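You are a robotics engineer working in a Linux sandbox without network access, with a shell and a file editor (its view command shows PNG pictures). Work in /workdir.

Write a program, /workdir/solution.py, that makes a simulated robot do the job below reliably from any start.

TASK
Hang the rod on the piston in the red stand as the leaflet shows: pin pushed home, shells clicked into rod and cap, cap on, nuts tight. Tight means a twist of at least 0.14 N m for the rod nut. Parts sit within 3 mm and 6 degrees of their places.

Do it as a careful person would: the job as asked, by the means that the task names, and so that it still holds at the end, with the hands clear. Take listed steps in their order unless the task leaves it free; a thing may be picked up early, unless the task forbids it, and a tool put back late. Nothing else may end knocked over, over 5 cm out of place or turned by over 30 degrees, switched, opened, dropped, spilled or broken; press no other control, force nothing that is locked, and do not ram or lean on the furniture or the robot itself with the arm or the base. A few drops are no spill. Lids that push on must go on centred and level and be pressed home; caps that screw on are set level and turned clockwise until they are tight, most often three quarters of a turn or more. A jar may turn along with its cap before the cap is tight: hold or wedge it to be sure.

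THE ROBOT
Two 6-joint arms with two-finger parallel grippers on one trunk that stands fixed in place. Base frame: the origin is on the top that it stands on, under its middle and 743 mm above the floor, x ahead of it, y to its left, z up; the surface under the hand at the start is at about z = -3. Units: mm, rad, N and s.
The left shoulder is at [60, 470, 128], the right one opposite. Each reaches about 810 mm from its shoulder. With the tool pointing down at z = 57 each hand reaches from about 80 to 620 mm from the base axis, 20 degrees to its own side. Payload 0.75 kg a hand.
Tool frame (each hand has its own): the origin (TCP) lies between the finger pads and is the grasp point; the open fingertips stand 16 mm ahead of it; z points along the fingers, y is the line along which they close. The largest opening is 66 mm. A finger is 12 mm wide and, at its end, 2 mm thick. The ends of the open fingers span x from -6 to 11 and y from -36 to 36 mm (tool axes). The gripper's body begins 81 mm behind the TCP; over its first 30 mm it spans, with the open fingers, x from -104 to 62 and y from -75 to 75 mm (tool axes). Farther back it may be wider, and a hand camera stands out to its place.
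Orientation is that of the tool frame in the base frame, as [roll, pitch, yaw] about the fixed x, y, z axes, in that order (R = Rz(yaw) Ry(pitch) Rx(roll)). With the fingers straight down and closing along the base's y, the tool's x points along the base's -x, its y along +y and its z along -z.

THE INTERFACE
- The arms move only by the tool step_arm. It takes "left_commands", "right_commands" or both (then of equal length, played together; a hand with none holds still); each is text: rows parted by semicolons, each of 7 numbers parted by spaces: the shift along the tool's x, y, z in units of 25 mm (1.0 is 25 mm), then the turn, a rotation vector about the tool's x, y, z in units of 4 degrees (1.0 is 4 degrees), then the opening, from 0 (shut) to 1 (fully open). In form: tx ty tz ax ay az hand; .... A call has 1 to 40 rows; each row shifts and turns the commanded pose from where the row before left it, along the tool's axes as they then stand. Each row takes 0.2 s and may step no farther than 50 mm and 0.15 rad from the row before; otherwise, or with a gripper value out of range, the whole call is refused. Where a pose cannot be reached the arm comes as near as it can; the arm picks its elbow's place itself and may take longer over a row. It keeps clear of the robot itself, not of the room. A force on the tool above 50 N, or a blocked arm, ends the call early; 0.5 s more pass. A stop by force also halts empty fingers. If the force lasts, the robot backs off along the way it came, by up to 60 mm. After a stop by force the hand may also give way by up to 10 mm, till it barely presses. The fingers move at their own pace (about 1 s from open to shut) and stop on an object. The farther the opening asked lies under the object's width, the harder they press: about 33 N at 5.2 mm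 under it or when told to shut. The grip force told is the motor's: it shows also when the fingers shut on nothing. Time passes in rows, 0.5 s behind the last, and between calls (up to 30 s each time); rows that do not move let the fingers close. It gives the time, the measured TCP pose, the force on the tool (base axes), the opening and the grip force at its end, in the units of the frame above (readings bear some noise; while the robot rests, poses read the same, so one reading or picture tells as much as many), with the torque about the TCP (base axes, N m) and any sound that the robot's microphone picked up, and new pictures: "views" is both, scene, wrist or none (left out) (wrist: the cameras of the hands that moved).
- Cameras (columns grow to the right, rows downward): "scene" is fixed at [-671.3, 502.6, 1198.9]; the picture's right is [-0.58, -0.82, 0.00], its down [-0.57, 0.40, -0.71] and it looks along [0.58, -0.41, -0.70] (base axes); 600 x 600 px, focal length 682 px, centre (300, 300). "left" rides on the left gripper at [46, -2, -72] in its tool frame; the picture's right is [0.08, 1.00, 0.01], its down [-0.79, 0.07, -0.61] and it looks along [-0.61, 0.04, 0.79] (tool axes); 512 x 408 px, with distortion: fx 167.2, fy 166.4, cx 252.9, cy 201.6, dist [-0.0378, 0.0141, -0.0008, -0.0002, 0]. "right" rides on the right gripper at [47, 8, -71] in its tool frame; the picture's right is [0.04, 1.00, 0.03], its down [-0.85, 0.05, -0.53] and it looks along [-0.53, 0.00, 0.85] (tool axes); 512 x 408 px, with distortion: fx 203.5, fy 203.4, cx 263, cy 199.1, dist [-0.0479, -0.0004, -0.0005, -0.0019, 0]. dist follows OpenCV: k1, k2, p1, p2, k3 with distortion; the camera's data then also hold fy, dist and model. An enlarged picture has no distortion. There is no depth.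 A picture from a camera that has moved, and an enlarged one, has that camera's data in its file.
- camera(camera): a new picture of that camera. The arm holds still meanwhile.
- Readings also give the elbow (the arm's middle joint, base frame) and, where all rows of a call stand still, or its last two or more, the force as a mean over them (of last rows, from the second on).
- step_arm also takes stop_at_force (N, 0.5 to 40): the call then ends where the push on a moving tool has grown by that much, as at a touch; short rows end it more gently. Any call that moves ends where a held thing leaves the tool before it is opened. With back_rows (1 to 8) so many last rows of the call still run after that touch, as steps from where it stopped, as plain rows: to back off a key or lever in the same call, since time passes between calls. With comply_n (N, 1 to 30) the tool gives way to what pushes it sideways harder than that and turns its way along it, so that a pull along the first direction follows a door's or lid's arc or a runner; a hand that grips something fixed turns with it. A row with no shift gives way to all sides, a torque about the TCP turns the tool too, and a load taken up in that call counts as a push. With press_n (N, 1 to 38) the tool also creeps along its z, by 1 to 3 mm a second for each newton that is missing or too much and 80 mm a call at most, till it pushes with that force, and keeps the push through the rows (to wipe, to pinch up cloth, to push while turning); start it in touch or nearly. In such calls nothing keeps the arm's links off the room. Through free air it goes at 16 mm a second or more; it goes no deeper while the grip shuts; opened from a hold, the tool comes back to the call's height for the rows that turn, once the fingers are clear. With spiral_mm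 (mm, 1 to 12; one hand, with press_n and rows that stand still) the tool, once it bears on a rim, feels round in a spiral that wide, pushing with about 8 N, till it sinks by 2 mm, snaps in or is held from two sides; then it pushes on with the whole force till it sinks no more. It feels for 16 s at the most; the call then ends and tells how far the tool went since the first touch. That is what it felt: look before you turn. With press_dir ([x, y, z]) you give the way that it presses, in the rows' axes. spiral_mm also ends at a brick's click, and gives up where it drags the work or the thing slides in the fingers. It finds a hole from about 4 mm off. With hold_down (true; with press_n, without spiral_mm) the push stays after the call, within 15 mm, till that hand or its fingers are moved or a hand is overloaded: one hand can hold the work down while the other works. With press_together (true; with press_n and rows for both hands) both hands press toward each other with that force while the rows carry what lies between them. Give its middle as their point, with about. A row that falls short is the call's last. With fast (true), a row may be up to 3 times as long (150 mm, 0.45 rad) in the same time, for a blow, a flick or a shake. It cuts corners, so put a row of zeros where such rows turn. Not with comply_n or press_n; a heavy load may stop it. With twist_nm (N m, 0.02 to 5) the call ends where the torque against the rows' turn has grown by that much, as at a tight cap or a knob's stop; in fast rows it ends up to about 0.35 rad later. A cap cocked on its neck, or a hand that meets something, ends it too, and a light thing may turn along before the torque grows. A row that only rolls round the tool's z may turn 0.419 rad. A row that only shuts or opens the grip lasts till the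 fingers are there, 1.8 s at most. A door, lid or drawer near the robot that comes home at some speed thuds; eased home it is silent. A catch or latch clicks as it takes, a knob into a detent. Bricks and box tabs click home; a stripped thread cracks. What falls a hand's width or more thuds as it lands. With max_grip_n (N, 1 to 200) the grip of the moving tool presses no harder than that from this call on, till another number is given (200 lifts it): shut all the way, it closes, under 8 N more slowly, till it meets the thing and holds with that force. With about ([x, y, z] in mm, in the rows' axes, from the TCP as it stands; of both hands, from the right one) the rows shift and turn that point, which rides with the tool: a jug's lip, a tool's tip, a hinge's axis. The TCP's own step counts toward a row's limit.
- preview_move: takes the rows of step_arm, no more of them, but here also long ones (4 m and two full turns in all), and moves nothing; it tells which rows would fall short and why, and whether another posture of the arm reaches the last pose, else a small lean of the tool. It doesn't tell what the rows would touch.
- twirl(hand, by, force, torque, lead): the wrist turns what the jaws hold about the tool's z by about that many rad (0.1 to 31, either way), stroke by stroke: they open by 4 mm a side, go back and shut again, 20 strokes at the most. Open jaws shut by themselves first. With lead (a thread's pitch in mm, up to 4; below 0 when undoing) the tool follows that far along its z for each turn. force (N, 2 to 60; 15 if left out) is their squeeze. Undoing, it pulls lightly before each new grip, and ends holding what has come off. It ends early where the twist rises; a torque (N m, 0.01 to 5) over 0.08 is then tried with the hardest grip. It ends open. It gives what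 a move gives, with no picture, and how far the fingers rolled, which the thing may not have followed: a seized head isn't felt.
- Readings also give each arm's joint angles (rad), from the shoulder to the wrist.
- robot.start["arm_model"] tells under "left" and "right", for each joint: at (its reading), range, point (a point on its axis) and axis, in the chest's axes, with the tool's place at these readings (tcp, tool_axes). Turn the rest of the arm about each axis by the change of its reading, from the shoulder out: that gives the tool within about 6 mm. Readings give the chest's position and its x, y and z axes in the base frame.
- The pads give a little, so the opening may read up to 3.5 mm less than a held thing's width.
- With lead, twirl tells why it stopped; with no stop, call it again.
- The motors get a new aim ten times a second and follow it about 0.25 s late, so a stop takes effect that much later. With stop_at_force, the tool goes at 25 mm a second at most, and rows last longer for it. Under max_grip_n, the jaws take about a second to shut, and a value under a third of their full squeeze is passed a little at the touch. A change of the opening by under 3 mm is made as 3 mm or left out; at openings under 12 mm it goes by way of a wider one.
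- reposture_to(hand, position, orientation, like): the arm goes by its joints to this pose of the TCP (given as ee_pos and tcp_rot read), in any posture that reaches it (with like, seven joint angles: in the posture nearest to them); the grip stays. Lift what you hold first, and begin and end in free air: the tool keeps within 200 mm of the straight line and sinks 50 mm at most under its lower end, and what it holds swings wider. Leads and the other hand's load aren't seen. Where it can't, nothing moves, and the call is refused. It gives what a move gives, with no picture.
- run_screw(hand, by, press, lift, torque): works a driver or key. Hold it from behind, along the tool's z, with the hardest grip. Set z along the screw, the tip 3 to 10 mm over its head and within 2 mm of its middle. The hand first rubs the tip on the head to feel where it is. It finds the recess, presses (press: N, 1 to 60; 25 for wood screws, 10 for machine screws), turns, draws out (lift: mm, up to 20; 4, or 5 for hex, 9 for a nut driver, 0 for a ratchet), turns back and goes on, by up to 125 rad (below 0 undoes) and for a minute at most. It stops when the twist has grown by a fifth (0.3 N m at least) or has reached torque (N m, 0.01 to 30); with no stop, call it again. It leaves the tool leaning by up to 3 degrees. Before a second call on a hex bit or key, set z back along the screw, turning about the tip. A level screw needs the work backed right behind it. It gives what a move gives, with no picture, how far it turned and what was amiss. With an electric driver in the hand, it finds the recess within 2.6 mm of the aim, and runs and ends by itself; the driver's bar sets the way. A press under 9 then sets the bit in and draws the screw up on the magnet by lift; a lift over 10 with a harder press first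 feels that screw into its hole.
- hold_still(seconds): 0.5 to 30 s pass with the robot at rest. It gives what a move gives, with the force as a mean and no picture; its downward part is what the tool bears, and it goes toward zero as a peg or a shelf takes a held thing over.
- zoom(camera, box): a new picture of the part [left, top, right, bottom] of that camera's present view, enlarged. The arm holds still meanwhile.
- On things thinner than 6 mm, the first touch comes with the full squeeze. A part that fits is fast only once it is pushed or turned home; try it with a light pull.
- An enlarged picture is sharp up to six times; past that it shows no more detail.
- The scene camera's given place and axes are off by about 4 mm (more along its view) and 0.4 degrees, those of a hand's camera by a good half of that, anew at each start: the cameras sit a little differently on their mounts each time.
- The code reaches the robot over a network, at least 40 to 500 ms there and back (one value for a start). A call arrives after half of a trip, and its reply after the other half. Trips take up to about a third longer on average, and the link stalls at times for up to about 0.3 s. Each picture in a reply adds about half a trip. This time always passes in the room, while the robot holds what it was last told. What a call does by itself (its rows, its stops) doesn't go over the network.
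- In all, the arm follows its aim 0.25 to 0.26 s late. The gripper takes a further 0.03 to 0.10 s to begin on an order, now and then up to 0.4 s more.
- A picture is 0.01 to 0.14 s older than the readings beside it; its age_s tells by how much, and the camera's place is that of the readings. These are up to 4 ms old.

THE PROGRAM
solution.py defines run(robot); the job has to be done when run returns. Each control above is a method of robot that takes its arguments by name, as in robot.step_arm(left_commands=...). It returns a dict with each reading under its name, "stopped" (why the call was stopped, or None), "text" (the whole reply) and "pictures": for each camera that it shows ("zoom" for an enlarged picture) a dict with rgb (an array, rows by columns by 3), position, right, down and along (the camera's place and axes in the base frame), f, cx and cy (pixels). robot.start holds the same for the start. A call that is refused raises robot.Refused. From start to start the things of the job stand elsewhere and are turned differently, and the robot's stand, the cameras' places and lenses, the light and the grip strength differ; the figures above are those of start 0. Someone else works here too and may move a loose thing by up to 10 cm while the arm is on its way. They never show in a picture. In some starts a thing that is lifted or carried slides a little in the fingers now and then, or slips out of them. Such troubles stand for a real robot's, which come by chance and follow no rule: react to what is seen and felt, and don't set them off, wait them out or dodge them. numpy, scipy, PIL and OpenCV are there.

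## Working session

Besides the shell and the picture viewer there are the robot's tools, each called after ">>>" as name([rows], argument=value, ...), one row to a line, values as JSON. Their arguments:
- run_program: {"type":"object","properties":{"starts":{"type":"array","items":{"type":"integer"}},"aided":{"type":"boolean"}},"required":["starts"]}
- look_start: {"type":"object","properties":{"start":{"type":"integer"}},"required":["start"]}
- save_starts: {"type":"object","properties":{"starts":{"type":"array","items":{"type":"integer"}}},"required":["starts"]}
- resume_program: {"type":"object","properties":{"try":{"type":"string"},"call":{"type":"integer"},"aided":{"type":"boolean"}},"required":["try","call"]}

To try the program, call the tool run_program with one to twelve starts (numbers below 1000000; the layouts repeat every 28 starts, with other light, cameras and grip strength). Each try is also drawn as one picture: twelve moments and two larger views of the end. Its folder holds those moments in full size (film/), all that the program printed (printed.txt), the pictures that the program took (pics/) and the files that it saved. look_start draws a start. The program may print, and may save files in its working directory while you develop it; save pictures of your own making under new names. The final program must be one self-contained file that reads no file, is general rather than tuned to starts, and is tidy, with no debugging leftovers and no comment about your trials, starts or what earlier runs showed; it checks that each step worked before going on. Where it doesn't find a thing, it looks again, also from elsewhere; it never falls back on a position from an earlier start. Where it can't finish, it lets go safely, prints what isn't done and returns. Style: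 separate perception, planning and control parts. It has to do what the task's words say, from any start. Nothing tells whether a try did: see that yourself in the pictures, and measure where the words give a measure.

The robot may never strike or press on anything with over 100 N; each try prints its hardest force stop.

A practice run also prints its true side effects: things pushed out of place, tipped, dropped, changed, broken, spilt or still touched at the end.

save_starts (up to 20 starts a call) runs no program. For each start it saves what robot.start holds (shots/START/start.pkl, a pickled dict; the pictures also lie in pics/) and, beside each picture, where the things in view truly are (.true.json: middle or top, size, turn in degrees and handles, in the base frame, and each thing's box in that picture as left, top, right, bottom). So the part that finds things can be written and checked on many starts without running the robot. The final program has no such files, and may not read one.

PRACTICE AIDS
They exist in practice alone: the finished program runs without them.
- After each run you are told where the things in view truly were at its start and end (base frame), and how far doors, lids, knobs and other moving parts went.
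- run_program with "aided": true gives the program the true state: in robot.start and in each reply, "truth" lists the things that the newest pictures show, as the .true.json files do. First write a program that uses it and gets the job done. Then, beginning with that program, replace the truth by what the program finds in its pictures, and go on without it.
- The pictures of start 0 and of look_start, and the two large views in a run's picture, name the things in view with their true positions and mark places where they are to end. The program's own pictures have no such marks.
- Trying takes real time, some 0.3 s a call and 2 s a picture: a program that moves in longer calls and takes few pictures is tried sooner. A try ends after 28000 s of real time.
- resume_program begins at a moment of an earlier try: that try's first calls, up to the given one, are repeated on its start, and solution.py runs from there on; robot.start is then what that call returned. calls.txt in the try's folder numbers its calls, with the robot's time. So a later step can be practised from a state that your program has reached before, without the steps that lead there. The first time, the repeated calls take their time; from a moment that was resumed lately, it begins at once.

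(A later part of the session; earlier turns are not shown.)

```bash
cd /workdir; cat src/24_planner.py src/30_arm.py src/31_hand.py
```

```text
Goal = namedtuple('Goal', 'path bases')  # the poses that a part passes on its way in, and what it may touch
Move = namedtuple('Move', 'cost arm grasp path q')  # path: the part's poses; q: the joints where the move begins


def cheapest(moves, count=1):
    return sorted((move for move in moves if move.q is not None), key=lambda move: move.cost)[:count]


def total(moves):
    return sum(move.cost for move in moves) if moves else np.inf


def from_above(T, height, bases=()):
    return Goal([raised(T, height), raised(T, height / 2), T], list(bases))


class Planner:
    """Chooses hands and grasps. A plan is a list of moves; it is empty when there is no way."""

    STANDOFF = 60  # mm from which a hand comes straight at a part
    GAP = 6  # mm between each open finger and the part
    FAIR = 14  # the cost of a plan that needs no alternative

    def __init__(self, cell):
        self.cell = cell
        self.random = np.random.default_rng(2)

    @staticmethod
    def lowest(tool, grasp):
        """The height of the fingers' lowest point."""
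        return placed(tool, finger_balls(grasp.width))[:, 2].min()

    def takes(self, arm, part, grasps):
        """The ways to pick a part up, best first. A part that is in a hand already stays as it is."""
        if self.cell.holder(part):
            return [Move(0., arm, grasp, [], arm.q) for grasp in grasps
                    if arm.held is part and np.allclose(grasp.T, arm.grasp.T)]
        space, moves = self.cell.space(arm, [part], alone=True), []
        floor = apply(part.T, part.shape.edges[:, 0])[:, 2].min()
        for grasp in grasps:
            T = part.T @ grasp.T
            if T[2, 2] < -0.5 and self.lowest(T, grasp) > floor - 1:
                poses = [backed(T, self.STANDOFF), backed(T, 15), T, raised(T, self.STANDOFF)]
                cost, q = space.gripping(grasp.width + 2 * self.GAP).rate(poses)
                moves.append(Move(cost + grasp.cost + 3 * abs(T[2, 1]), arm, grasp, [part.T], q))
        return cheapest(moves, None)

    def puts(self, arm, part, grasps, goal):
        """For each grasp the best way to bring a part to its goal, best first."""
        space, moves = self.cell.space(arm, goal.bases, alone=True, without=part), []
        for grasp in grasps:
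            loaded = space.gripping(grasp.width + self.GAP, apply(inv(grasp.T), part.outline))
            options = []
            for path in (np.array(goal.path) @ twin for twin in part.twins):
                tools = list(path @ grasp.T)
                if tools[-1][2, 2] < 0 and self.lowest(tools[-1], grasp) > self.cell.bench.z - 1:
                    cost, q = loaded.rate(tools + [backed(tools[-1], 25)])
                    options.append(Move(cost + grasp.cost, arm, grasp, path, q))
            moves += [best._replace(grasp=grasp._replace(T=twin @ grasp.T), path=best.path @ inv(twin))
                      for best in cheapest(options) for twin in part.twins]
        return cheapest(moves, None)

    def put_cost(self, part, goal):
        """How hard it is for the better hand to fit a part, however it came by it."""
        return min(total(self.puts(arm, part, fitting_grasps(part), goal)[:1]) for arm in self.cell.arms)

    def poke(self, poses, way, width, touching):
        """The best way for either hand to press with its fingertips in one of some (cost, tool pose)."""
        moves = []
        for arm in self.cell.arms:
            space = self.cell.space(arm, touching, alone=True).gripping(width)
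            for extra, T in poses:
                path = [shift(way) @ T, T]
                cost, q = space.rate([backed(path[0], 15), *path])
                moves.append(Move(cost + extra + 0.002 * gap(arm.pose(), T)[0], arm, None, path, q))
        return cheapest(moves)

    def stroke(self, arms, nut, touching):
        """The grip from which one of some hands can turn a nut farthest."""
        moves = []
        for arm, grasp in itertools.product(arms, fitting_grasps(nut)):
            space = self.cell.space(arm, touching, alone=True).gripping(grasp.width)
            path = [nut.T @ turn(2, -angle * DEG) for angle in range(0, 720, 15)]
            rated = [space.rate([raised(T, 18) @ grasp.T, T @ grasp.T]) for T in path[:24]] * 2
            for first in (i for i in range(0, 24, 4) if rated[i][1] is not None):
                last = first
                while last < first + 20 and rated[last + 1][0] < self.FAIR and norm(rated[last + 1][1] - rated[last][1]) < 0.8:
                    last += 1
                cost = np.mean([cost for cost, _ in rated[first:last + 1]]) + rated[first][0] + 60 / (last - first + 0.1)
                moves.append(Move(cost + grasp.cost, arm, grasp, path[first:last + 1], rated[first][1]))
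        return cheapest(moves)

    def swivel(self, piston, angle):
        """The grip from which a hand can turn the piston farthest toward an angle; a half turn may go either way."""
        moves, width = [], 6 * piston.size + 2 * self.GAP
        ways = [way for way in (angle, angle - np.sign(angle) * 2 * np.pi) if abs(way) < 3.4]
        for arm in self.cell.arms:
            space = self.cell.space(arm, [piston], alone=True).gripping(width)
            for grasp, way in itertools.product(all_round(piston, skirt_grasps(piston, width)), ways):
                path = [piston.T @ turn(2, a) for a in np.linspace(0, way, int(abs(way) / 0.1) + 2)]
                tools = [backed(piston.T @ grasp.T, distance) for distance in (self.STANDOFF, 20, 0)]
                for count, T in enumerate(path[1:], 1):
                    cost, q = space.rate(tools + [T @ grasp.T, backed(T @ grasp.T, self.STANDOFF)])
                    if q is None:
                        break
                    moves.append(Move(cost + 12 / count, arm, grasp, path[:count + 1], q))
        return cheapest(moves)

    def delivery(self, part, goal, grasps=None):
        """The best way to bring a part to its goal, with one hand if that is good enough."""
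        grasps = grasps or fitting_grasps(part)
        plan = self.direct(part, grasps, goal)
        if total(plan) < self.FAIR or part.name in ('shell', 'nut'):
            return plan
        return min(plan, self.passed(part, grasps, goal), key=total)

    def direct(self, part, grasps, goal):
        """The best (take, put) for one hand alone."""
        plans = []
        for arm in self.cell.arms:
            puts = self.puts(arm, part, grasps, goal)
            plans += [[take, put] for take in self.takes(arm, part, [put.grasp for put in puts])
                      for put in puts if put.grasp is take.grasp]
        return min(plans, key=total, default=[])

    def passed(self, part, grasps, goal):
        """The best (take, give, receive, put) with a pass from hand to hand."""
        pairs = []
        for giver, taker in itertools.permutations(self.cell.arms):
            takes = self.takes(giver, part, [giver.grasp] if giver.held else all_round(part, lifting_grasps(part)))[:12]
            puts = self.puts(taker, part, grasps, goal) if takes else []
            for take, put in itertools.product(takes, puts[::len(puts) // 100 * 2 + 1]):
                room = self.room_between(take, put)
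                if room > 4:
                    pairs.append((take.cost + put.cost + 6 * np.exp(-room / 5), take, put))
        pairs.sort(key=lambda pair: pair[0])
        meetings = ((take, self.meeting(part, take, put), put) for _, take, put in pairs[:40])
        return min(itertools.islice(([take, *meeting, put] for take, meeting, put in meetings if meeting), 8),
                   key=total, default=[])

    def room_between(self, *moves):
        """Clearance between two hands on one part."""
        return ball_clearance(*[placed(m.grasp.T, np.vstack([hand_balls(m.arm.cal.seat()),
                                                             finger_balls(m.grasp.width + self.GAP)])) for m in moves])

    def meeting(self, part, give, receive):
        """Where two hands with their grasps on a part can best meet, low over the bare bench: (give, receive)."""
        spaces = [self.cell.space(m.arm, alone=True, without=part).gripping(
            m.grasp.width + 2 * self.GAP, apply(inv(m.grasp.T), part.outline)) for m in (give, receive)]
        directions = [m.grasp.T[:3, 2] for m in (give, receive)]
        places = self.random.uniform((120, -200, 110), (450, 200, 330), (300, 3))
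        options = []
        for place, room in zip(places, self.cell.room(places, part)):
            wanted = [unit(unit(place - m.arm.kin.shoulder) - 0.8 * EZ + 0.5 * self.random.standard_normal(3))
                      for m in (give, receive)]
            spin = self.random.standard_normal(3)
            T = pose(Rotation.align_vectors([*wanted, spin], [*directions, EX], [1, 1, 0.05])[0].as_matrix(), place)
            T = T @ shift(-part.shape.middle)
            options.append((sum(s.least_strain(T @ m.grasp.T) for s, m in zip(spaces, (give, receive)))
                            + place[2] / 200 + np.interp(room, [0, 60], [1, 0]), T))
        for cost, T in sorted(options, key=lambda option: option[0])[:40]:
            rated = [s.rate([backed(T @ m.grasp.T, d) for d in order])
                     for s, m, order in zip(spaces, (give, receive), ((0, self.STANDOFF), (self.STANDOFF, 0)))]
            if all(q is not None and s.clearance(q) > 25 for s, (_, q) in zip(spaces, rated)):
                links = [s.body(q)[1] for s, (_, q) in zip(spaces, rated)]
                if ball_clearance(*links) > 60:
                    return [m._replace(cost=cost / 2, path=[T], q=q) for m, (_, q) in zip((give, receive), rated)]
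        return []

    def best_take(self, part, grasps):
        return cheapest(sum((self.takes(arm, part, all_round(part, grasps)) for arm in self.cell.arms), []))

    def righting(self, part):
        """The best way to pick a part up so that it can be put on its usual side."""
        return self.best_take(part, [grasp for grasp in lifting_grasps(part) if (part.rests[0] @ grasp.T)[2, 2] < -0.5])

    def detour(self, part, cost_onward):
        """The best way to put a part down on the bare bench, so that the job can go on from there.

        A part that cannot be put on its usual side at once is put on the next one. Returns (cost, plan).
        """
        places = self.random.uniform((60, -380, 0), (480, 380, 0), (400, 3)) + self.cell.bench.z * EZ
        places = places[self.cell.room(places, part) > part.extent / 2 + 15][:40]
        places = sorted(places, key=lambda place: abs(place[1]) + 0.3 * norm(place - part.middle()))
        for rest in part.rests[:2]:
            poses = [pose(rot(2, self.random.uniform(-np.pi, np.pi)), place) @ part.lying(rest) for place in places]
            plans = (self.delivery(part, from_above(T, 40), fitting_grasps(part) + lifting_grasps(part)) for T in poses)
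            options = []
            for plan in itertools.islice(filter(None, plans), 12):
                with self.cell.supposing(part, plan[-1].path[-1]):
                    onward = cost_onward() if rest is part.rests[0] else self.FAIR + total(self.righting(part))
                options.append((max(total(plan), onward), plan))
                if sum(cost < self.FAIR for cost, _ in options) == 3:
                    break
            if options:
                return min(options, key=lambda option: option[0])
        return np.inf, []
# ======================================================================================
# CONTROL
# ======================================================================================

class Link:
    """The line to the robot, with its latest readings."""

    def __init__(self, robot):
        self.robot = robot
        self.readings = robot.start
        self.clicked = False  # whether a click was heard since this was last cleared

    def call(self, name, **arguments):
        try:
            reply = getattr(self.robot, name)(**arguments)
        except self.robot.Refused as refusal:
            raise Failed(f'the robot refused {name}: {refusal}') from refusal
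        self.readings = {**self.readings, **reply}
        self.clicked |= any(sound in str(reply.get('heard')) for sound in ('click', 'snap'))
        return reply


class Servo:
    """Drives one arm's soft joints, making up for their sag and friction."""

    STIFFNESS = np.array([84, 250, 250, 52, 90, 20.])  # N m per rad
    JITTER = np.array([1, 1.5, 2.5, 2, 2.5, 2]) * 1e-3

    def __init__(self, link, hand):
        self.link, self.hand = link, hand
        self.kin = Kinematics(hand, link.readings)
        self.load = (0., np.zeros(3))  # weight in N, and where it acts in the tool's frame
        self.opening = 1.
        self.command = self.q - self.sag(self.q)
        self.trust = 0.
        self.effort = 0.  # N with which the arm is pushing
        self.shunned = []  # postures in which, or on the way to which, something went wrong

    @property
    def q(self):
        return self.kin.read(self.link.readings)

    @property
    def force(self):
        return norm(self.link.readings[self.hand + '_wrist_force'])

    @property
    def width(self):
        return self.link.readings[self.hand + '_width']

    def give(self, q, force, point, torque=(0, 0, 0)):
        """How far the joints yield to a force at a point of the tool."""
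        return self.kin.jacobian(q, point).T @ np.r_[np.asarray(force) / 1000, torque] / self.STIFFNESS

    def sag(self, q):
        weight, point = self.load
        return self.kin.gravity(q) * [0, 0.0023, 0.0023, 0, 0, 0] + self.give(q, -weight * EZ, point)

    def friction(self, q):
        """How far each joint trails its aim."""
        return (np.array([4.5, 2.5, 3, 3, 3, 3]) + np.abs(self.kin.gravity(q)) * [0, 1.25, 1.25, 0, 0, 0]) * 1e-3

    def commands(self, path):
        """The commands under which the joints pass through these readings."""
        moves = np.diff([self.q, *path], axis=0)
        return [q - self.sag(q) + np.sign(move) * (self.friction(q) - self.JITTER * np.exp(-abs(move) / self.JITTER))
                for q, move in zip(path, moves)]

    def rows(self, commands):
        """The commands as (row, command) pairs, with long steps split up."""
        rows, last, before = [], self.command, self.kin.fk(self.command)
        for command in commands:
            length, angle = gap(before, self.kin.fk(command))
            for q in np.linspace(last, command, int(max(length / 45, angle / 0.14)) + 2)[1:]:
                step = untwist(inv(before) @ self.kin.fk(q)) / np.repeat([25, 4 * DEG], 3)
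                rows.append((' '.join(f'{v:.5f}' for v in (*step, self.opening)), q))
                last, before = q, self.kin.fk(q)
        return rows

    def send(self, commands, rest=1, **options):
        """Plays commands, then rests for some rows."""
        rows = self.rows(list(commands) + [commands[-1] if len(commands) else self.command] * rest)
        for i in range(0, len(rows), 40):
            text = '; '.join(row for row, _ in rows[i:i + 40])
            self.link.call('step_arm', **{self.hand + '_commands': text}, **options)
            self.command = rows[i:i + 40][-1][1]
            self.check()

    def check(self):
        """Fails if the last move ended early."""
        reply = self.link.readings
        if reply['stopped'] or 'out of reach' in reply['text']:
            self.resume()
            raise Failed(f"the {self.hand} arm stopped: {reply['stopped'] or 'out of reach'}")

    def resume(self):
        """Goes on from where the arm is, after a move that the robot ended by itself."""
        self.command, self.trust = self.q - self.sag(self.q), 0.

    def follow(self, path, rest=1):
        """Moves through free air, and learns from where the arm ends up what it was really told."""
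        self.send(self.commands(path), rest)
        self.command = self.command + (self.q - path[-1]) * (1 - self.trust)
        self.trust, self.effort = 0.5, 0.

    def hop(self, q):
        """Passes a straight wrist, where the tool's pose leaves the joints in doubt: by the joints, or else in one row."""
        command = q - self.sag(q)
        T = self.kin.fk(command)
        try:
            self.link.call('reposture_to', hand=self.hand, position=T[:3, 3].tolist(),
                           orientation=Rotation.from_matrix(T[:3, :3]).as_euler('xyz').tolist(),
                           like=np.insert(command * self.kin.sign, 2, 0).tolist())
        except Failed:
            *others, _, roll = (self.command + command) / 2
            self.send([*(np.r_[others, np.sign(q[4]) * bend, roll] for bend in (-0.04, 0.095)), command])
        self.command, self.trust = command, 0.
        self.check()
        if norm(self.q - q) > 0.5:
            self.resume()
            raise Failed(f'the {self.hand} wrist has turned over')

    def traverse(self, path):
        """Follows a long path through free air."""
        for index, (straight, rows) in enumerate(itertools.groupby(path, key=lambda q: abs(q[4]) < 0.15)):
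            rows = list(rows)
            if not straight:
                if index:
                    self.hop(rows[0])
                self.follow(rows)
class Arm(Servo):
    """An arm that moves its tool to true poses, and what it holds."""

    def __init__(self, link, hand):
        super().__init__(link, hand)
        self.lens = View(link.readings['pictures'][hand])
        self.cal = Calibration(self.kin, inv(self.kin.fk(self.q)) @ self.lens.told)
        self.home = np.array([0, -0.35, 1.45, 0, 1.85, 0])
        self.goal = self.home  # where it was last sent
        self.held, self.grasp, self.hold = None, None, None  # hold: the held part's pose in the tool's frame
        self.trail = []  # the poses through which the held part can be drawn back

    def pose(self):
        return self.cal.tool(self.q)

    def camera(self):
        return self.pose() @ self.cal.seat()

    def line(self, T, step):
        """Joint readings along the straight way to a pose, in steps of so many mm."""
        start, bend = self.pose(), np.sign(self.q[4] + self.cal.error(self.q)[4])
        length, angle = gap(start, T)
        count = int(max(length, angle * 150) / step) + 1
        path = [self.cal.reading(between(start, T, (i + 1) / count), bend, 0.01) for i in range(count)]
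        if any(q is None for q in path) or np.abs(np.diff([self.q, *path], axis=0)).max() > 0.6:
            raise Failed(f'the {self.hand} arm cannot move straight there')
        return path

    def slide(self, T, step=8):
        self.follow(self.line(T, step))

    def settle(self, T, point=TIP, loose=EZ, tolerance=0.35, tries=9):
        """Nudges the arm until a point of the tool is where pose T has it; the loose direction matters less."""
        last = np.inf
        for attempt in range(tries):
            now = self.pose()
            error, angle = apply(T, point) - apply(now, point), gap(now, T)[1]
            held_up, last = norm(error) > max(0.85 * last, 3), norm(error)
            if held_up or max(norm(error - 0.6 * loose * (error @ loose)) / tolerance, angle / 0.01) < 1 + attempt / 8:
                return
            move = np.zeros(6) if angle < 0.008 else self.line(T, 1000)[-1] - self.q
            move[3:] *= abs(move[3:]) > 0.003
            J = self.kin.jacobian(self.q + self.cal.error(self.q), point)[:3]
            move[:3] = np.linalg.solve(J[:, :3], error - J[:, 3:] @ move[3:])
            move[:3] *= abs(move[:3]) * norm(J[:, :3].T) > tolerance / 2
            self.follow([self.q + move], rest=0)

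    def push(self, T, direction, force, point=TIP, guided=False, done=lambda: False):
        """Feeds the tool along a direction toward pose T, as long as this force brings it on.

        It steers for its line, unless it is guided by what it pushes. Returns how many mm are
        still missing. The arm is left pressing.
        """
        def error():
            return apply(T, point) - apply(self.pose(), point)

        stalls, steer = 0, np.zeros(3)
        for _ in range(70):
            missing = error() @ direction
            if missing < 0.4 or stalls == 2 or done():
                break
            advance = min(missing, 2. if self.effort else 3.)
            aim = shift((advance - missing) * direction) @ T
            if guided and self.effort:
                aim = between(aim, shift(advance * direction) @ self.pose(), 0.4)
            else:
                steer = np.clip(0.9 * steer + 0.35 * (error() - missing * direction), -2, 2)
            lead = self.give(self.q, direction, point)
            spring = self.kin.jacobian(self.q, point)[:3] @ lead
            softness, swerve = spring @ direction, norm(np.cross(spring, direction)) + 0.01
            commands = self.commands(self.line(shift(steer) @ aim, 2.1))
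            self.send([command + self.effort * lead for command in commands], rest=int(self.effort > 0))
            gained = missing - error() @ direction
            if gained > advance + 1.5:
                self.effort = max(self.effort - (gained - advance) / softness / 2, 0)
            elif gained < 0.4 * advance:
                stalls += self.effort >= force and gained < 0.3
                more = min(0.4 * self.effort + 1.5, max(missing, 5) / softness, 2.5 / swerve)
                self.effort = min(self.effort + more, force)
        return error() @ direction

    def shove(self, T, direction, force, point=TIP):
        """Pushes toward pose T for a moment, harder than the arm may do for long. Returns how many mm are missing."""
        def missing():
            return (apply(T, point) - apply(self.pose(), point)) @ direction

        self.relax()
        self.settle(shift(-(missing() + (0 if self.held else 2)) * direction) @ T, point, direction, 0.8, 3)
        command = self.commands(self.line(shift(min(8 - missing(), 0) * direction) @ T, 1000))[-1]
        with contextlib.suppress(Failed):
            self.send([command + self.give(self.q, force * (direction - 0.05 * EZ), point)], rest=4)
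        self.relax()
        return missing()

    def relax(self):
        """Stops pressing."""
        self.effort = 0.
        self.send(np.linspace(self.command, self.q - self.sag(self.q), 4)[1:])

    def set_fingers(self, width):
        opening = float(np.clip(width / MAX_WIDTH, 0, 1))
        if opening != self.opening:
            self.opening = opening
            self.send([], rest=3)

    def carry(self, part, T=None):
        """Notes that the fingers hold a part that has pose T, or nothing."""
        self.held, self.hold = part, part and inv(self.pose()) @ T
        self.load = (part.weight, apply(self.hold, part.balance)) if part else (0., np.zeros(3))

    def feels(self, grasp):
        """Whether the shut fingers stand as far apart as a grasp needs."""
        return max(grasp.width - 3.5, 0.3 * grasp.width) < self.width < grasp.width + 0.6

    def hover(self, T, nose, direction):
        """Moves the held part to pose T, most exactly at its nose and across a direction."""
        self.trail = self.trail or [self.pose()]
        if gap(self.pose() @ self.hold, T)[0] > 2:
            self.slide(T @ inv(self.hold), 5)
        self.settle(T @ inv(self.hold), apply(self.hold, nose), direction)

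    def feed(self, T, nose, direction, force, guided=False):
        """Pushes the held part toward pose T. Returns how many mm are missing."""
        self.trail.append(self.pose())
        return self.push(T @ inv(self.hold), direction, force, apply(self.hold, nose), guided)
```

```bash
cd /workdir; cat src/32_cell.py src/33_scout.py
```

```text
class Cell:
    """The robot and what it knows of its workplace: it looks, and it moves clear of things."""

    # Poses from which the hands' cameras survey the bench: bearing toward the other arm, distance from
    # the shoulder, and the tool's lean outward, lean to the side and roll.
    SURVEY = ((15, 270, 0, 0, 0), (45, 330, 0, -15, 0), (72, 400, 8, 0, 0), (55, 400, 12, 20, 90),
              (35, 400, 18, -20, -90), (60, 330, 25, 0, 130), (65, 220, -8, 10, -45), (80, 190, -10, 0, 20))
    SAFE_HEIGHT = 335

    def __init__(self, robot):
        self.link = Link(robot)
        self.arms = [Arm(self.link, hand) for hand in HANDS]
        self.scene = View(robot.start['pictures']['scene'])
        self.bench, self.kit = Bench(), Kit()
        self.foot = np.eye(4)  # the pose of the mast's foot

    def other(self, arm):
        return self.arms[arm is self.arms[0]]

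    def holder(self, part):
        return next((arm for arm in self.arms if arm.held is part), None)

    @contextlib.contextmanager
    def supposing(self, part, T):
        """Takes a part to lie at pose T, and the hands to be empty, while a plan is made."""
        before = part.T, part.base, [arm.held for arm in self.arms]
        part.T, part.base, (self.arms[0].held, self.arms[1].held) = T, None, (None, None)
        try:
            yield
        finally:
            part.T, part.base, (self.arms[0].held, self.arms[1].held) = before

    def things(self):
        """All that is known to stand on the bench or to be in a hand."""
        for arm in self.arms:
            if arm.held:
                arm.held.T = arm.pose() @ arm.hold
        for part in self.kit.loose:
            if part.base:
                part.T = None if part.base.T is None else part.base.T @ part.seat
        return [p for p in (self.kit.leaflet, *self.kit.fixed, *self.kit.loose) if p.T is not None]

    def blocks(self, apart):
        """Blocks for the robot's body and for all things, apart from some and from what sits on those."""
        things = [p for p in self.things() if p not in apart and not (p.base and p.base in apart)]
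        return robot_blocks(self.foot, [arm.kin.shoulder for arm in self.arms]) + sum(map(part_blocks, things), [])

    def room(self, places, part):
        """How far the bench is free round the spots under some places, for a part to lie there."""
        free = cv2.distanceTransform(grow(grow(self.bench.bare, 12), -12).astype(np.uint8), cv2.DIST_L2, 5)
        column, row = (places[:, :2] - self.bench.CORNER).astype(int).T
        balls = np.array([(x, y, self.bench.z + 10, 0) for x, y, _ in places])
        return np.minimum(free[row, column], block_distances(np.array(self.blocks([part])), balls).min(1))

    def space(self, arm, touching=None, alone=False, without=None):
        """The arm's surroundings; alone takes the other arm to be at home.

        Given things that they are touching, the fingers may come up to these and to the bench.
        """
        other = self.other(arm)
        top = [block(np.eye(4), (-900, -1500, -100), (1500, 1500, self.bench.z))]
        hard = self.blocks([arm.held, without, *(touching or [])]) + (top if touching is None else [])
        balls = Space(other, [], [], None).gripping(other.width).body(other.home if alone else other.q)
        load = apply(arm.hold, arm.held.outline) if arm.held else ()
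        return Space(arm, hard, sum(map(part_blocks, touching or []), top), np.vstack(balls)).gripping(arm.width, load)

    def travel(self, arm, q, room=70):
        """Takes an arm to some joint readings.

        The other arm goes home first if it is empty and leaves no way or less room than this; with None, it stays.
        """
        other, space, route = self.other(arm), self.space(arm), None
        if norm(q - arm.q) < 0.01:
            return
        if room and not other.held and norm(other.q - other.home) > 0.1:
            if ball_clearance(np.vstack(space.body(q)), space.balls) > room:
                with contextlib.suppress(Failed):
                    route = space.route(arm.q, q)
            if route is None:
                self.travel(other, other.home, None)
        arm.trail, arm.goal = [], q
        arm.traverse(eased(route or self.space(arm).route(arm.q, q)))

    def blockers(self, looker, *posture):
        """The bodies that may stand in a camera's way, as (shape, pose); posture is the looker's joints and width."""
        bodies = [(p.shape, p.T) for p in self.things()] + [(MAST, self.foot @ MAST_POSE), (MAST_FOOT, self.foot)]
        for arm in self.arms:
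            q, width = posture if posture and arm is looker else (arm.q, arm.width)
            T, points = arm.cal.chain(q)
            bodies += [(FINGERS[side], T @ shift(side * width / 2 * EY)) for side in (-1, 1)]
            bodies += [(LINK, frame(points[i + 1] - points[i], rot(2, q[0])[:, 1], points[i])) for i in (1, 2)]
            if arm is not looker:
                bodies += [(PALM, T), (HAND_CAMERA, arm.camera())]
        return bodies

    def aimed(self, arm, T=None):
        """The whole view of a hand's camera, or of the scene camera, without a new picture."""
        view = copy.copy(arm.lens if arm else self.scene)
        view.T = T if T is not None else arm.camera() if arm else self.scene.T
        return view

    def picture(self, arm, points=None):
        """A new view from a hand's camera, or from the scene camera, enlarged round some points."""
        camera, whole = arm.hand if arm else 'scene', self.aimed(arm)
        if points is None:
            view = View(self.link.call('camera', camera=camera)['pictures'][camera], whole.T)
        else:
            view = View(self.link.call('zoom', camera=camera, box=whole.box(points))['pictures']['zoom'], whole.T)
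        view.blockers = self.blockers(arm)
        return view

    def sees(self, arm, point):
        """Whether a point lies near enough in front of a hand's camera."""
        view = self.aimed(arm)
        return view.holds(view.project(point)) and norm(view.T[:3, 3] - point) < 420

    def pictures(self, points, first=None):
        """Enlarged views of some points from all cameras that face them, beginning with one hand's."""
        middle = points.mean(0)
        arms = [arm for arm in sorted(self.arms, key=lambda arm: arm is not first) if arm is first or self.sees(arm, middle)]
        return [self.picture(arm, points + 8 * unit(points - middle)) for arm in (*arms, None)]

    def take_bearings(self, arm):
        """Improves an arm's calibration by what its camera sees of the bench."""
        view = self.picture(arm)
        information = self.bench.locate(view, 12)
        if information is not None:
            arm.cal.learn(arm.cal.camera_misfit(arm.q, view.T, information))

    def rise(self, arm):
        """Lifts a hand straight up to where nothing on the bench can be in its way."""
        T = arm.pose()
        for lean in np.arange(0, 60, 10) * DEG:
            heading = rot(2, arm.q[0])
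            up = pose(heading @ rot(1, -lean) @ heading.T @ T[:3, :3], [*T[:2, 3], max(T[2, 3], self.SAFE_HEIGHT)])
            if arm.cal.reading(up) is not None:
                return arm.follow(eased([arm.q, arm.cal.reading(up)]))
        raise Failed(f'the {arm.hand} arm cannot rise')

    def find_fingertips(self, arm):
        """Learns how the camera sits on the hand from where it sees the fingers."""
        sights = []
        for width in (25, 45, MAX_WIDTH):
            arm.set_fingers(width)
            view = self.picture(arm, apply(arm.pose(), corners((-15, -width / 2 - 14, 0), (15, width / 2 + 14, 20))))
            view.T, view.blockers = arm.cal.seat(), []
            sights.append((Shape(*[finger_solid(side, arm.width) for side in (-1, 1)]), [view]))
        tip = TIP
        for doubt in (2.5, 0.7):
            fits = [Fit(*sight, shift(tip - TIP), [doubt] * 3 + [0.004] * 3, 0.05, TIP) for sight in sights]
            tip = np.median([apply(fit.T, TIP) for fit in fits], axis=0)
        if np.median([fit.score for fit in fits]) > 0.2:
            arm.cal.learn(arm.cal.fingertip_misfit(apply(inv(arm.cal.seat()), tip)))

    def survey_poses(self, arm):
        inward = -np.sign(arm.kin.shoulder[1])
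        for bearing, distance, lean, side, roll in self.SURVEY:
            heading = rot(2, inward * bearing * DEG)
            R = heading @ rot(1, np.pi - lean * DEG) @ rot(0, inward * side * DEG) @ rot(2, inward * roll * DEG)
            q = arm.kin.ik(pose(R, [*(arm.kin.shoulder + distance * heading[:, 0])[:2], self.SAFE_HEIGHT + 10]))
            if arm.kin.within_limits(q):
                yield q

    def survey(self, arm):
        """Shows the bench to a hand's camera from several poses. Returns (joints, view, information) for each."""
        sightings = []
        for i, q in enumerate(self.survey_poses(arm)):
            arm.follow(eased([arm.q, q]))
            if i == 1:
                self.find_fingertips(arm)
            view = self.picture(arm)
            information = self.bench.locate(view, 110)
            if information is not None and np.all(np.less(gap(view.T, view.told), (100, 0.25))):
                sightings.append((arm.q, view, information))
                self.bench.views.append(view)
        arm.follow(eased([arm.q, arm.home]))
        if len(sightings) < 3:
            raise Failed(f'the {arm.hand} camera does not find itself on the bench')
        return sightings

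    def calibrate(self):
        """Maps the bench and learns the arms' errors on it."""
        for arm in self.arms:
            self.rise(arm)
            arm.follow(eased([arm.q, arm.home + [0.5 * np.sign(arm.kin.shoulder[1]), 0, 0, 0, 0, 0]]))
        self.bench.z = -5.
        for x, y in itertools.product((90, 370), (-370, -70, 230)):
            self.bench.views.append(self.picture(None, corners((x - 140, y - 150, 0), (x + 140, y + 150, 0))))
        tiles = len(self.bench.views)
        self.bench.redraw()
        sightings = {arm.cal: self.survey(arm) for arm in self.arms}
        for _ in range(2):
            self.bench.adjust(tiles)
        tie_bench_to_arms(self.bench, sightings)
        self.bench.redraw()
        self.scene.T = self.bench.views[0].T
        self.find_mast()

    def find_mast(self):
        for doubt in (6, 2):
            self.foot = Fit(MAST_FOOT, self.bench.views, self.foot, [doubt, doubt, doubt / 2, 0.001, 0.001, 0.005], 0.5).T

    def viewpoints(self, arm, point, distance, elevation, space):
        """Reachable (cost, joints) from which a hand's camera faces a point, best across the scene camera's view."""
        random = np.random.default_rng(int(self.link.readings['t']))
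        aim = inv(arm.cal.seat() @ frame(arm.cal.seat()[2, :3] - 0.17 * arm.cal.seat()[0, :3], EY))
        across = unit(np.cross(EZ, self.scene.T[:3, 3] - point))
        options = []
        for _ in range(900):
            higher, further = random.normal(0, 0.25), random.uniform(1, 1.8)
            direction = rot(2, random.uniform(-np.pi, np.pi)) @ rot(1, -elevation - higher)[:, 0]
            T = frame(-direction, random.standard_normal(3), point + direction * distance * further) @ aim
            options.append((2 * abs(higher) + 1.5 * further - 1.5 * abs(direction @ across) + space.least_strain(T), T))
        for cost, T in sorted(options, key=lambda option: option[0])[:120]:
            q = space.rate([T])[1]
            if q is not None and space.clearance(q) > 22:
                yield cost + 0.05 * np.abs(q - arm.q).sum() + (q[4] * arm.q[4] < 0), q

    def face(self, arm, parts, point, distance=150, elevation=0.6, avoid=()):
        """Brings a hand's camera to where it sees some parts well, and tells whether it could.

        Given poses to avoid, it keeps out of the way of the other hand, which is about to take those.
        """
        other, space = self.other(arm), self.space(arm).gripping(MAX_WIDTH)
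        for q in (other.cal.reading(T, np.sign(other.q[4])) for T in avoid):
            space.balls = space.balls if q is None else np.vstack([space.balls, *self.space(other).body(q)])
        options = []
        for cost, q in itertools.islice(self.viewpoints(arm, point, distance, elevation, space), 12):
            view = self.aimed(arm, arm.cal.tool(q) @ arm.cal.seat())
            view.blockers = self.blockers(arm, q, MAX_WIDTH)
            for part in parts:
                seen = apply(part.T, part.shape.seen(view, part.T, 2000)[0])
                cost -= 3 / len(parts) * np.log(1 + np.sum(norm(seen - point) < distance / 3))
            options.append((cost, q))
        for _, q in sorted(options, key=lambda option: option[0])[:3]:
            with contextlib.suppress(Failed):
                self.travel(arm, q, None)
                arm.set_fingers(MAX_WIDTH)
                self.take_bearings(arm)
                return True
        return False

    def look_at(self, parts, point):
        """Has the nearer free hand face a point of some parts, and tells whether one could."""
        arms = sorted(self.arms, key=lambda arm: norm(arm.pose()[:3, 3] - point))
        return any(self.face(arm, parts, point) for arm in arms if not arm.held)

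    def expose(self, part, point):
        """Has a hand face a point of a part, unless the cameras see enough of that part already."""
        shown = 0
        for arm in (None, *[arm for arm in self.arms if self.sees(arm, point)]):
            view = self.aimed(arm)
            view.blockers = self.blockers(arm)
            shown += len(part.shape.seen(view, part.T)[0])
        if shown <= 70:
            self.look_at([part], point)
class Scout:
    """Finds the things on the bench, and finds them again when they have gone."""

    REACH = 150  # mm round a place that one look covers

    def __init__(self, cell):
        self.cell, self.kit = cell, cell.kit

    def bodies(self, part):
        """What takes up room on the bench, besides this part."""
        cell = self.cell
        return ([(p.shape, p.T) for p in cell.things() if part not in (p, p.base)] + [(MAST_FOOT, cell.foot)]
                + [(ARM_BASE, shift([*arm.kin.shoulder[:2], 0])) for arm in cell.arms])

    def size_up(self, search, part, slides=(0,)):
        """Finds a large thing and its size; it may stand farther along its y than it first seems."""
        def ranked(fits):
            return sorted(fits, key=lambda fit: fit.score * np.sqrt(fit.count) * (buried(fit, bodies) / 2 - 1))

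        bodies, shapes = self.bodies(part), [Shape(*part.solids, size=size) for size in (0.96, 1.06)]
        spread = np.array([3, 0.02 * part.extent, 1, 0.005, 0.005, 0.02, 0.035])
        guesses = ranked(search.candidates(part, part.ways()[:1], bodies, growth=0.05))[:3]
        fit = ranked(Fit(shape, search.best_views(part, guess.T, 10), guess.T @ shift(y * EY), spread, 0.5, (0, 0, 0))
                     for guess, shape, y in itertools.product(guesses, shapes, slides))[0]
        part.resize(fit.shape.size * fit.size)
        fit = measure(part, search.best_views(part, fit.T, 10), fit.T, 0.4 * spread, 0.5, (0, 0, 0))
        part.resize(part.size * fit.size)
        part.found(fit.T)

    def take_stock(self):
        """Finds what the views of the survey show. The stand gives the size of the whole kit."""
        kit, search = self.kit, Search(self.cell.bench, self.cell.bench.views)
        for part in self.cell.things():
            part.T, part.lost = None, True
        laden_stand = Part('stand', stand_solids() + piston_solids(), twins=kit.stand.twins[1:])
        self.size_up(search, laden_stand)
        kit.resize(laden_stand.size)
        for part in (kit.stand, kit.piston):
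            part.found(laden_stand.T)
        self.size_up(search, kit.leaflet, range(-100, 101, 25))
        resting_pin = Part('pin on its rest', pin_rest_solids() + pin_solids(PIN_REST_HEIGHT), twins=kit.pin_rest.twins[1:])
        resting_pin.resize(kit.size)
        for part in (kit.rod, kit.cradle, kit.tray, resting_pin, kit.cap, *kit.shells, *kit.nuts):
            ways = part.ways(2) if part in kit.shells else part.ways()[:1]
            fit = search.candidates(part, ways, self.bodies(part), count=5)[0]
            if merit(part, fit) > CLEAR:
                part.found(fit.T)
                if part is resting_pin:
                    kit.pin_rest.found(fit.T)
                    kit.pin.found(fit.T @ shift(PIN_REST_HEIGHT * kit.size * EZ))

    def find_circlip(self):
        """Turns the piston's x toward the circlip. It is looked for in the bore that the scene camera faces."""
        piston, clip = self.kit.piston, Shape(*circlip_solids(), size=self.kit.size)
        facing, averted = sorted((piston.T @ twin for twin in piston.twins),
                                 key=lambda T: -apply(inv(T), self.cell.scene.T[:3, 3])[0])
        view = self.cell.picture(None, apply(facing, clip.corners))
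        views = Fit(piston.shape, [view], facing, np.repeat([0.1, 0.001], 3), 1.).views
        piston.found(facing if Fit(clip, views, facing, np.repeat([0.1, 0.001], 3), 0.1).score > SURE else averted)

    def overlook(self, place):
        """Views of the bench round a place, from the scene camera and from the hands' cameras on several sides."""
        cell, area = self.cell, place + corners(*np.outer([-1, 1], [self.REACH, self.REACH, 0]))
        views, sides = [], []
        for arm in sorted(cell.arms, key=lambda arm: (bool(arm.held), norm(arm.kin.shoulder - place))):
            for _, q in cell.viewpoints(arm, place, 230, 1.1, cell.space(arm, alone=True)):
                side = unit((arm.cal.tool(q) @ arm.cal.seat())[:3, 3] - place)
                if len(sides) < 4 and all(norm(side - other) > 0.4 for other in sides):
                    with contextlib.suppress(Failed):
                        cell.travel(arm, q)
                        if not arm.held:
                            arm.set_fingers(MAX_WIDTH)
                        cell.take_bearings(arm)
                        views += [cell.picture(arm, area)] + [cell.picture(None, area) for _ in range(len(sides) == 0)]
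                        sides.append(side)
        return views or [cell.picture(None, area)]

    def confirm(self, part, T):
        """Tests a guess in enlarged pictures. One clear view can refute it, but it takes two to bear it out."""
        def test():
            views = self.cell.pictures(part.corners())
            fit = Fit(part.shape, views, T, np.maximum(lying_spread(T, 2, 6 / part.extent), np.repeat([1, 0.08], 3)), 0.6)
            return Fit(part.shape, views, fit.T, np.repeat([1, 0.05], 3), 0.6)

        part.T = T
        fit = test()
        needed = 2 if merit(part, fit) > CLEAR else 1
        if sum(search.count > 60 for search in fit.searches) < needed and self.cell.look_at([part], part.middle()):
            return test()
        return fit

    def places(self, near):
        """Spots on the bench to look at: a given one, then all others, the nearest first."""
        grid = np.array([(x, y, self.cell.bench.z) for x in (70, 280, 490) for y in range(-440, 441, 220)])
        in_leaflet = -block_distances(np.array(part_blocks(self.kit.leaflet)), np.pad(grid + 50 * EZ, ((0, 0), (0, 1))))
        return [np.r_[near[:2], self.cell.bench.z], *sorted(grid[in_leaflet.max(1) < 40], key=lambda p: norm(p - near))]

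    def comb(self, part, place):
        """Tested guesses for a part that lies near a place."""
        last, part.T, bodies = part.T, None, self.bodies(part)
        try:
            search = Search(self.cell.bench, self.overlook(place))
            fits = search.candidates(part, part.ways(), bodies, place, self.REACH, 12)
            fits = [self.confirm(part, fit.T) for fit in fits[:3] if fit.score > FAINT]
            return [fit for fit in fits if not buried(fit, bodies)]
        finally:
            part.T = last

    def make_sure(self, part, *hints):
        """Looks for a part if it is lost: where it was, at some poses that it may have taken, and all over the bench."""
        if not part.lost:
            return
        near, part.base = (self.kit.stand if part.T is None else part).middle(), None
        guesses = [] if part.T is None else [T for T in (*hints, part.T) if norm(apply(T, part.shape.middle) - near) < 100]
        for place in self.places(near):
            fits = self.comb(part, place) + [self.confirm(part, T) for T in guesses]
            best, guesses = max(fits, key=lambda fit: merit(part, fit), default=None), []
            if best and merit(part, best) > (CLEAR + SURE) / 2:
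                last = best.T if part.T is None else part.T
                return part.found(min((best.T @ twin for twin in part.twins), key=lambda T: gap(T, last)[1]))
        raise Failed(f'the {part.name} was not found')
```

```bash
cd /workdir; cat src/34_handling.py
```

```text
class Handler:
    """Picks parts up, passes them from hand to hand and lets them go."""

    def __init__(self, cell):
        self.cell, self.planner, self.scout = cell, Planner(cell), Scout(cell)

    def sight(self, arm, part, spread):
        """Measures a part's pose as this hand sees it."""
        return measure(part, self.cell.pictures(part.corners(), arm), part.T, spread, 0.6).seen_by(0)

    def close_on(self, arm, part, T, grasp):
        """Shuts the fingers on a part at pose T. Returns the pose into which they have pushed it."""
        tool = T @ grasp.T
        arm.slide(backed(tool, 4), 6)
        arm.settle(backed(tool, 3), tolerance=0.7)
        if part.name == 'nut':
            arm.settle(tool, tolerance=0.4)
        else:
            arm.push(tool, tool[:3, 2], 2.)
        arm.set_fingers(0)
        part.lost = not arm.feels(grasp) and arm.width < grasp.width
        require(arm.feels(grasp), f'the fingers did not close well on the {part.name}')
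        off = untwist(shift(-TIP) @ inv(arm.pose()) @ tool @ shift(TIP)) * [1, 0, 1, 0, 1, 0]
        arm.grasp = grasp
        return arm.pose() @ shift(TIP) @ twist(off) @ shift(-TIP) @ inv(grasp.T)

    def approach(self, part, move):
        """Brings the open fingers close to a part, looking at it on the way."""
        arm = move.arm
        self.cell.travel(arm, move.q)
        arm.set_fingers(move.grasp.width + 2 * Planner.GAP)
        self.cell.take_bearings(arm)
        part.found(self.sight(arm, part, lying_spread(part.T, 3, 6 / part.extent)))
        arm.slide(backed(part.T @ move.grasp.T, 32))
        part.found(self.sight(arm, part, lying_spread(part.T, 1, 2 / part.extent)))

    def pick(self, part, move):
        arm = move.arm
        self.approach(part, move)
        arm.carry(part, self.close_on(arm, part, part.T, move.grasp))
        arm.slide(raised(arm.pose(), Planner.STANDOFF - 10), 6)

    def hand_over(self, part, give, receive):
        giver, taker = give.arm, receive.arm
        self.cell.travel(giver, give.q)
        taker.set_fingers(receive.grasp.width + 2 * Planner.GAP)
        self.cell.travel(taker, receive.q)
        for arm in (giver, taker):
            self.cell.take_bearings(arm)
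        T = self.sight(taker, part, np.repeat([3, 0.06], 3))
        giver.carry(part, T)
        taker.slide(backed(T @ receive.grasp.T, 25))
        T = self.sight(taker, part, np.repeat([1, 0.02], 3))
        taker.carry(part, self.close_on(taker, part, T, receive.grasp))
        self.let_go(giver, Planner.STANDOFF)

    def reach_for(self, poses, way, width, touching):
        """Takes a hand to where it can press in one of some (cost, tool pose). Returns the arm and its way's ends."""
        plan = self.planner.poke(poses, way, width, touching)
        require(plan, f'no hand can get at the {touching[0].name}')
        _, arm, _, path, q = plan[0]
        arm.set_fingers(width)
        self.cell.travel(arm, q)
        self.cell.take_bearings(arm)
        return (arm, *path)

    def let_go(self, arm, distance=35, gap_=Planner.GAP):
        """Opens the fingers a little and draws them back."""
        self.cell.things()
        arm.carry(None)
        arm.relax()
        if arm.opening == 0:
            arm.set_fingers(arm.width + 2 * gap_)
        arm.slide(backed(arm.pose(), distance), 6)

    def acquire(self, part, plan):
        """Carries out a plan up to where its last move begins. Returns that move."""
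        if not self.cell.holder(part):
            self.pick(part, plan[0])
        if len(plan) > 2:
            self.hand_over(part, *plan[1:3])
        move = plan[-1]
        self.cell.travel(move.arm, move.q)
        self.cell.take_bearings(move.arm)
        require(move.arm.feels(move.grasp), f'the {part.name} has shifted in the fingers')
        return move

    def relocate(self, part, plan):
        """Lays a part down somewhere else."""
        move = self.acquire(part, plan)
        arm, T = move.arm, move.path[-1]
        arm.hover(raised(T, 10), part.shape.middle, EZ)
        arm.feed(raised(T, -2), part.shape.middle, -EZ, 2)
        self.let_go(arm, Planner.STANDOFF)

    def arrange(self, part, cost_onward):
        """Lays a part down anew for as long as that makes it easier to go on."""
        for _ in range(4):
            cost = cost_onward()
            if cost < Planner.FAIR:
                return
            cost_anew, plan = self.planner.detour(part, cost_onward)
            if cost_anew + 2 >= cost:
                return
            self.relocate(part, plan)

    def fetch(self, part, goal):
        """Brings a part to where its way in begins. Returns the move that puts it in."""
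        plan = self.planner.delivery(part, goal)
        if total(plan) > Planner.FAIR:
            self.arrange(part, lambda: total(self.planner.delivery(part, goal)))
            plan = self.planner.delivery(part, goal)
        part.lost = not plan and not self.cell.holder(part)
        require(plan, f'no hand can bring the {part.name} to its place')
        return self.acquire(part, plan)

    def put_away(self, arm):
        """Lays down what a hand holds."""
        part = arm.held
        plan = self.planner.detour(part, lambda: 0)[1]
        require(plan, f'there is no place to lay the {part.name} down')
        self.relocate(part, plan)

    def get_clear(self, arm):
        """After trouble: notes whether a hand still holds its part, and draws it back from what it was at."""
        arm.relax()
        if arm.held:
            self.cell.things()
            arm.held.lost = arm.width < 0.3 * min(arm.grasp.width, 10)
            if arm.held.lost:
                arm.carry(None)
        while arm.held and arm.trail:
            arm.slide(arm.trail.pop(), 5)
        if not arm.held and self.cell.space(arm).clearance(arm.q) < 10:
            self.let_go(arm)
```

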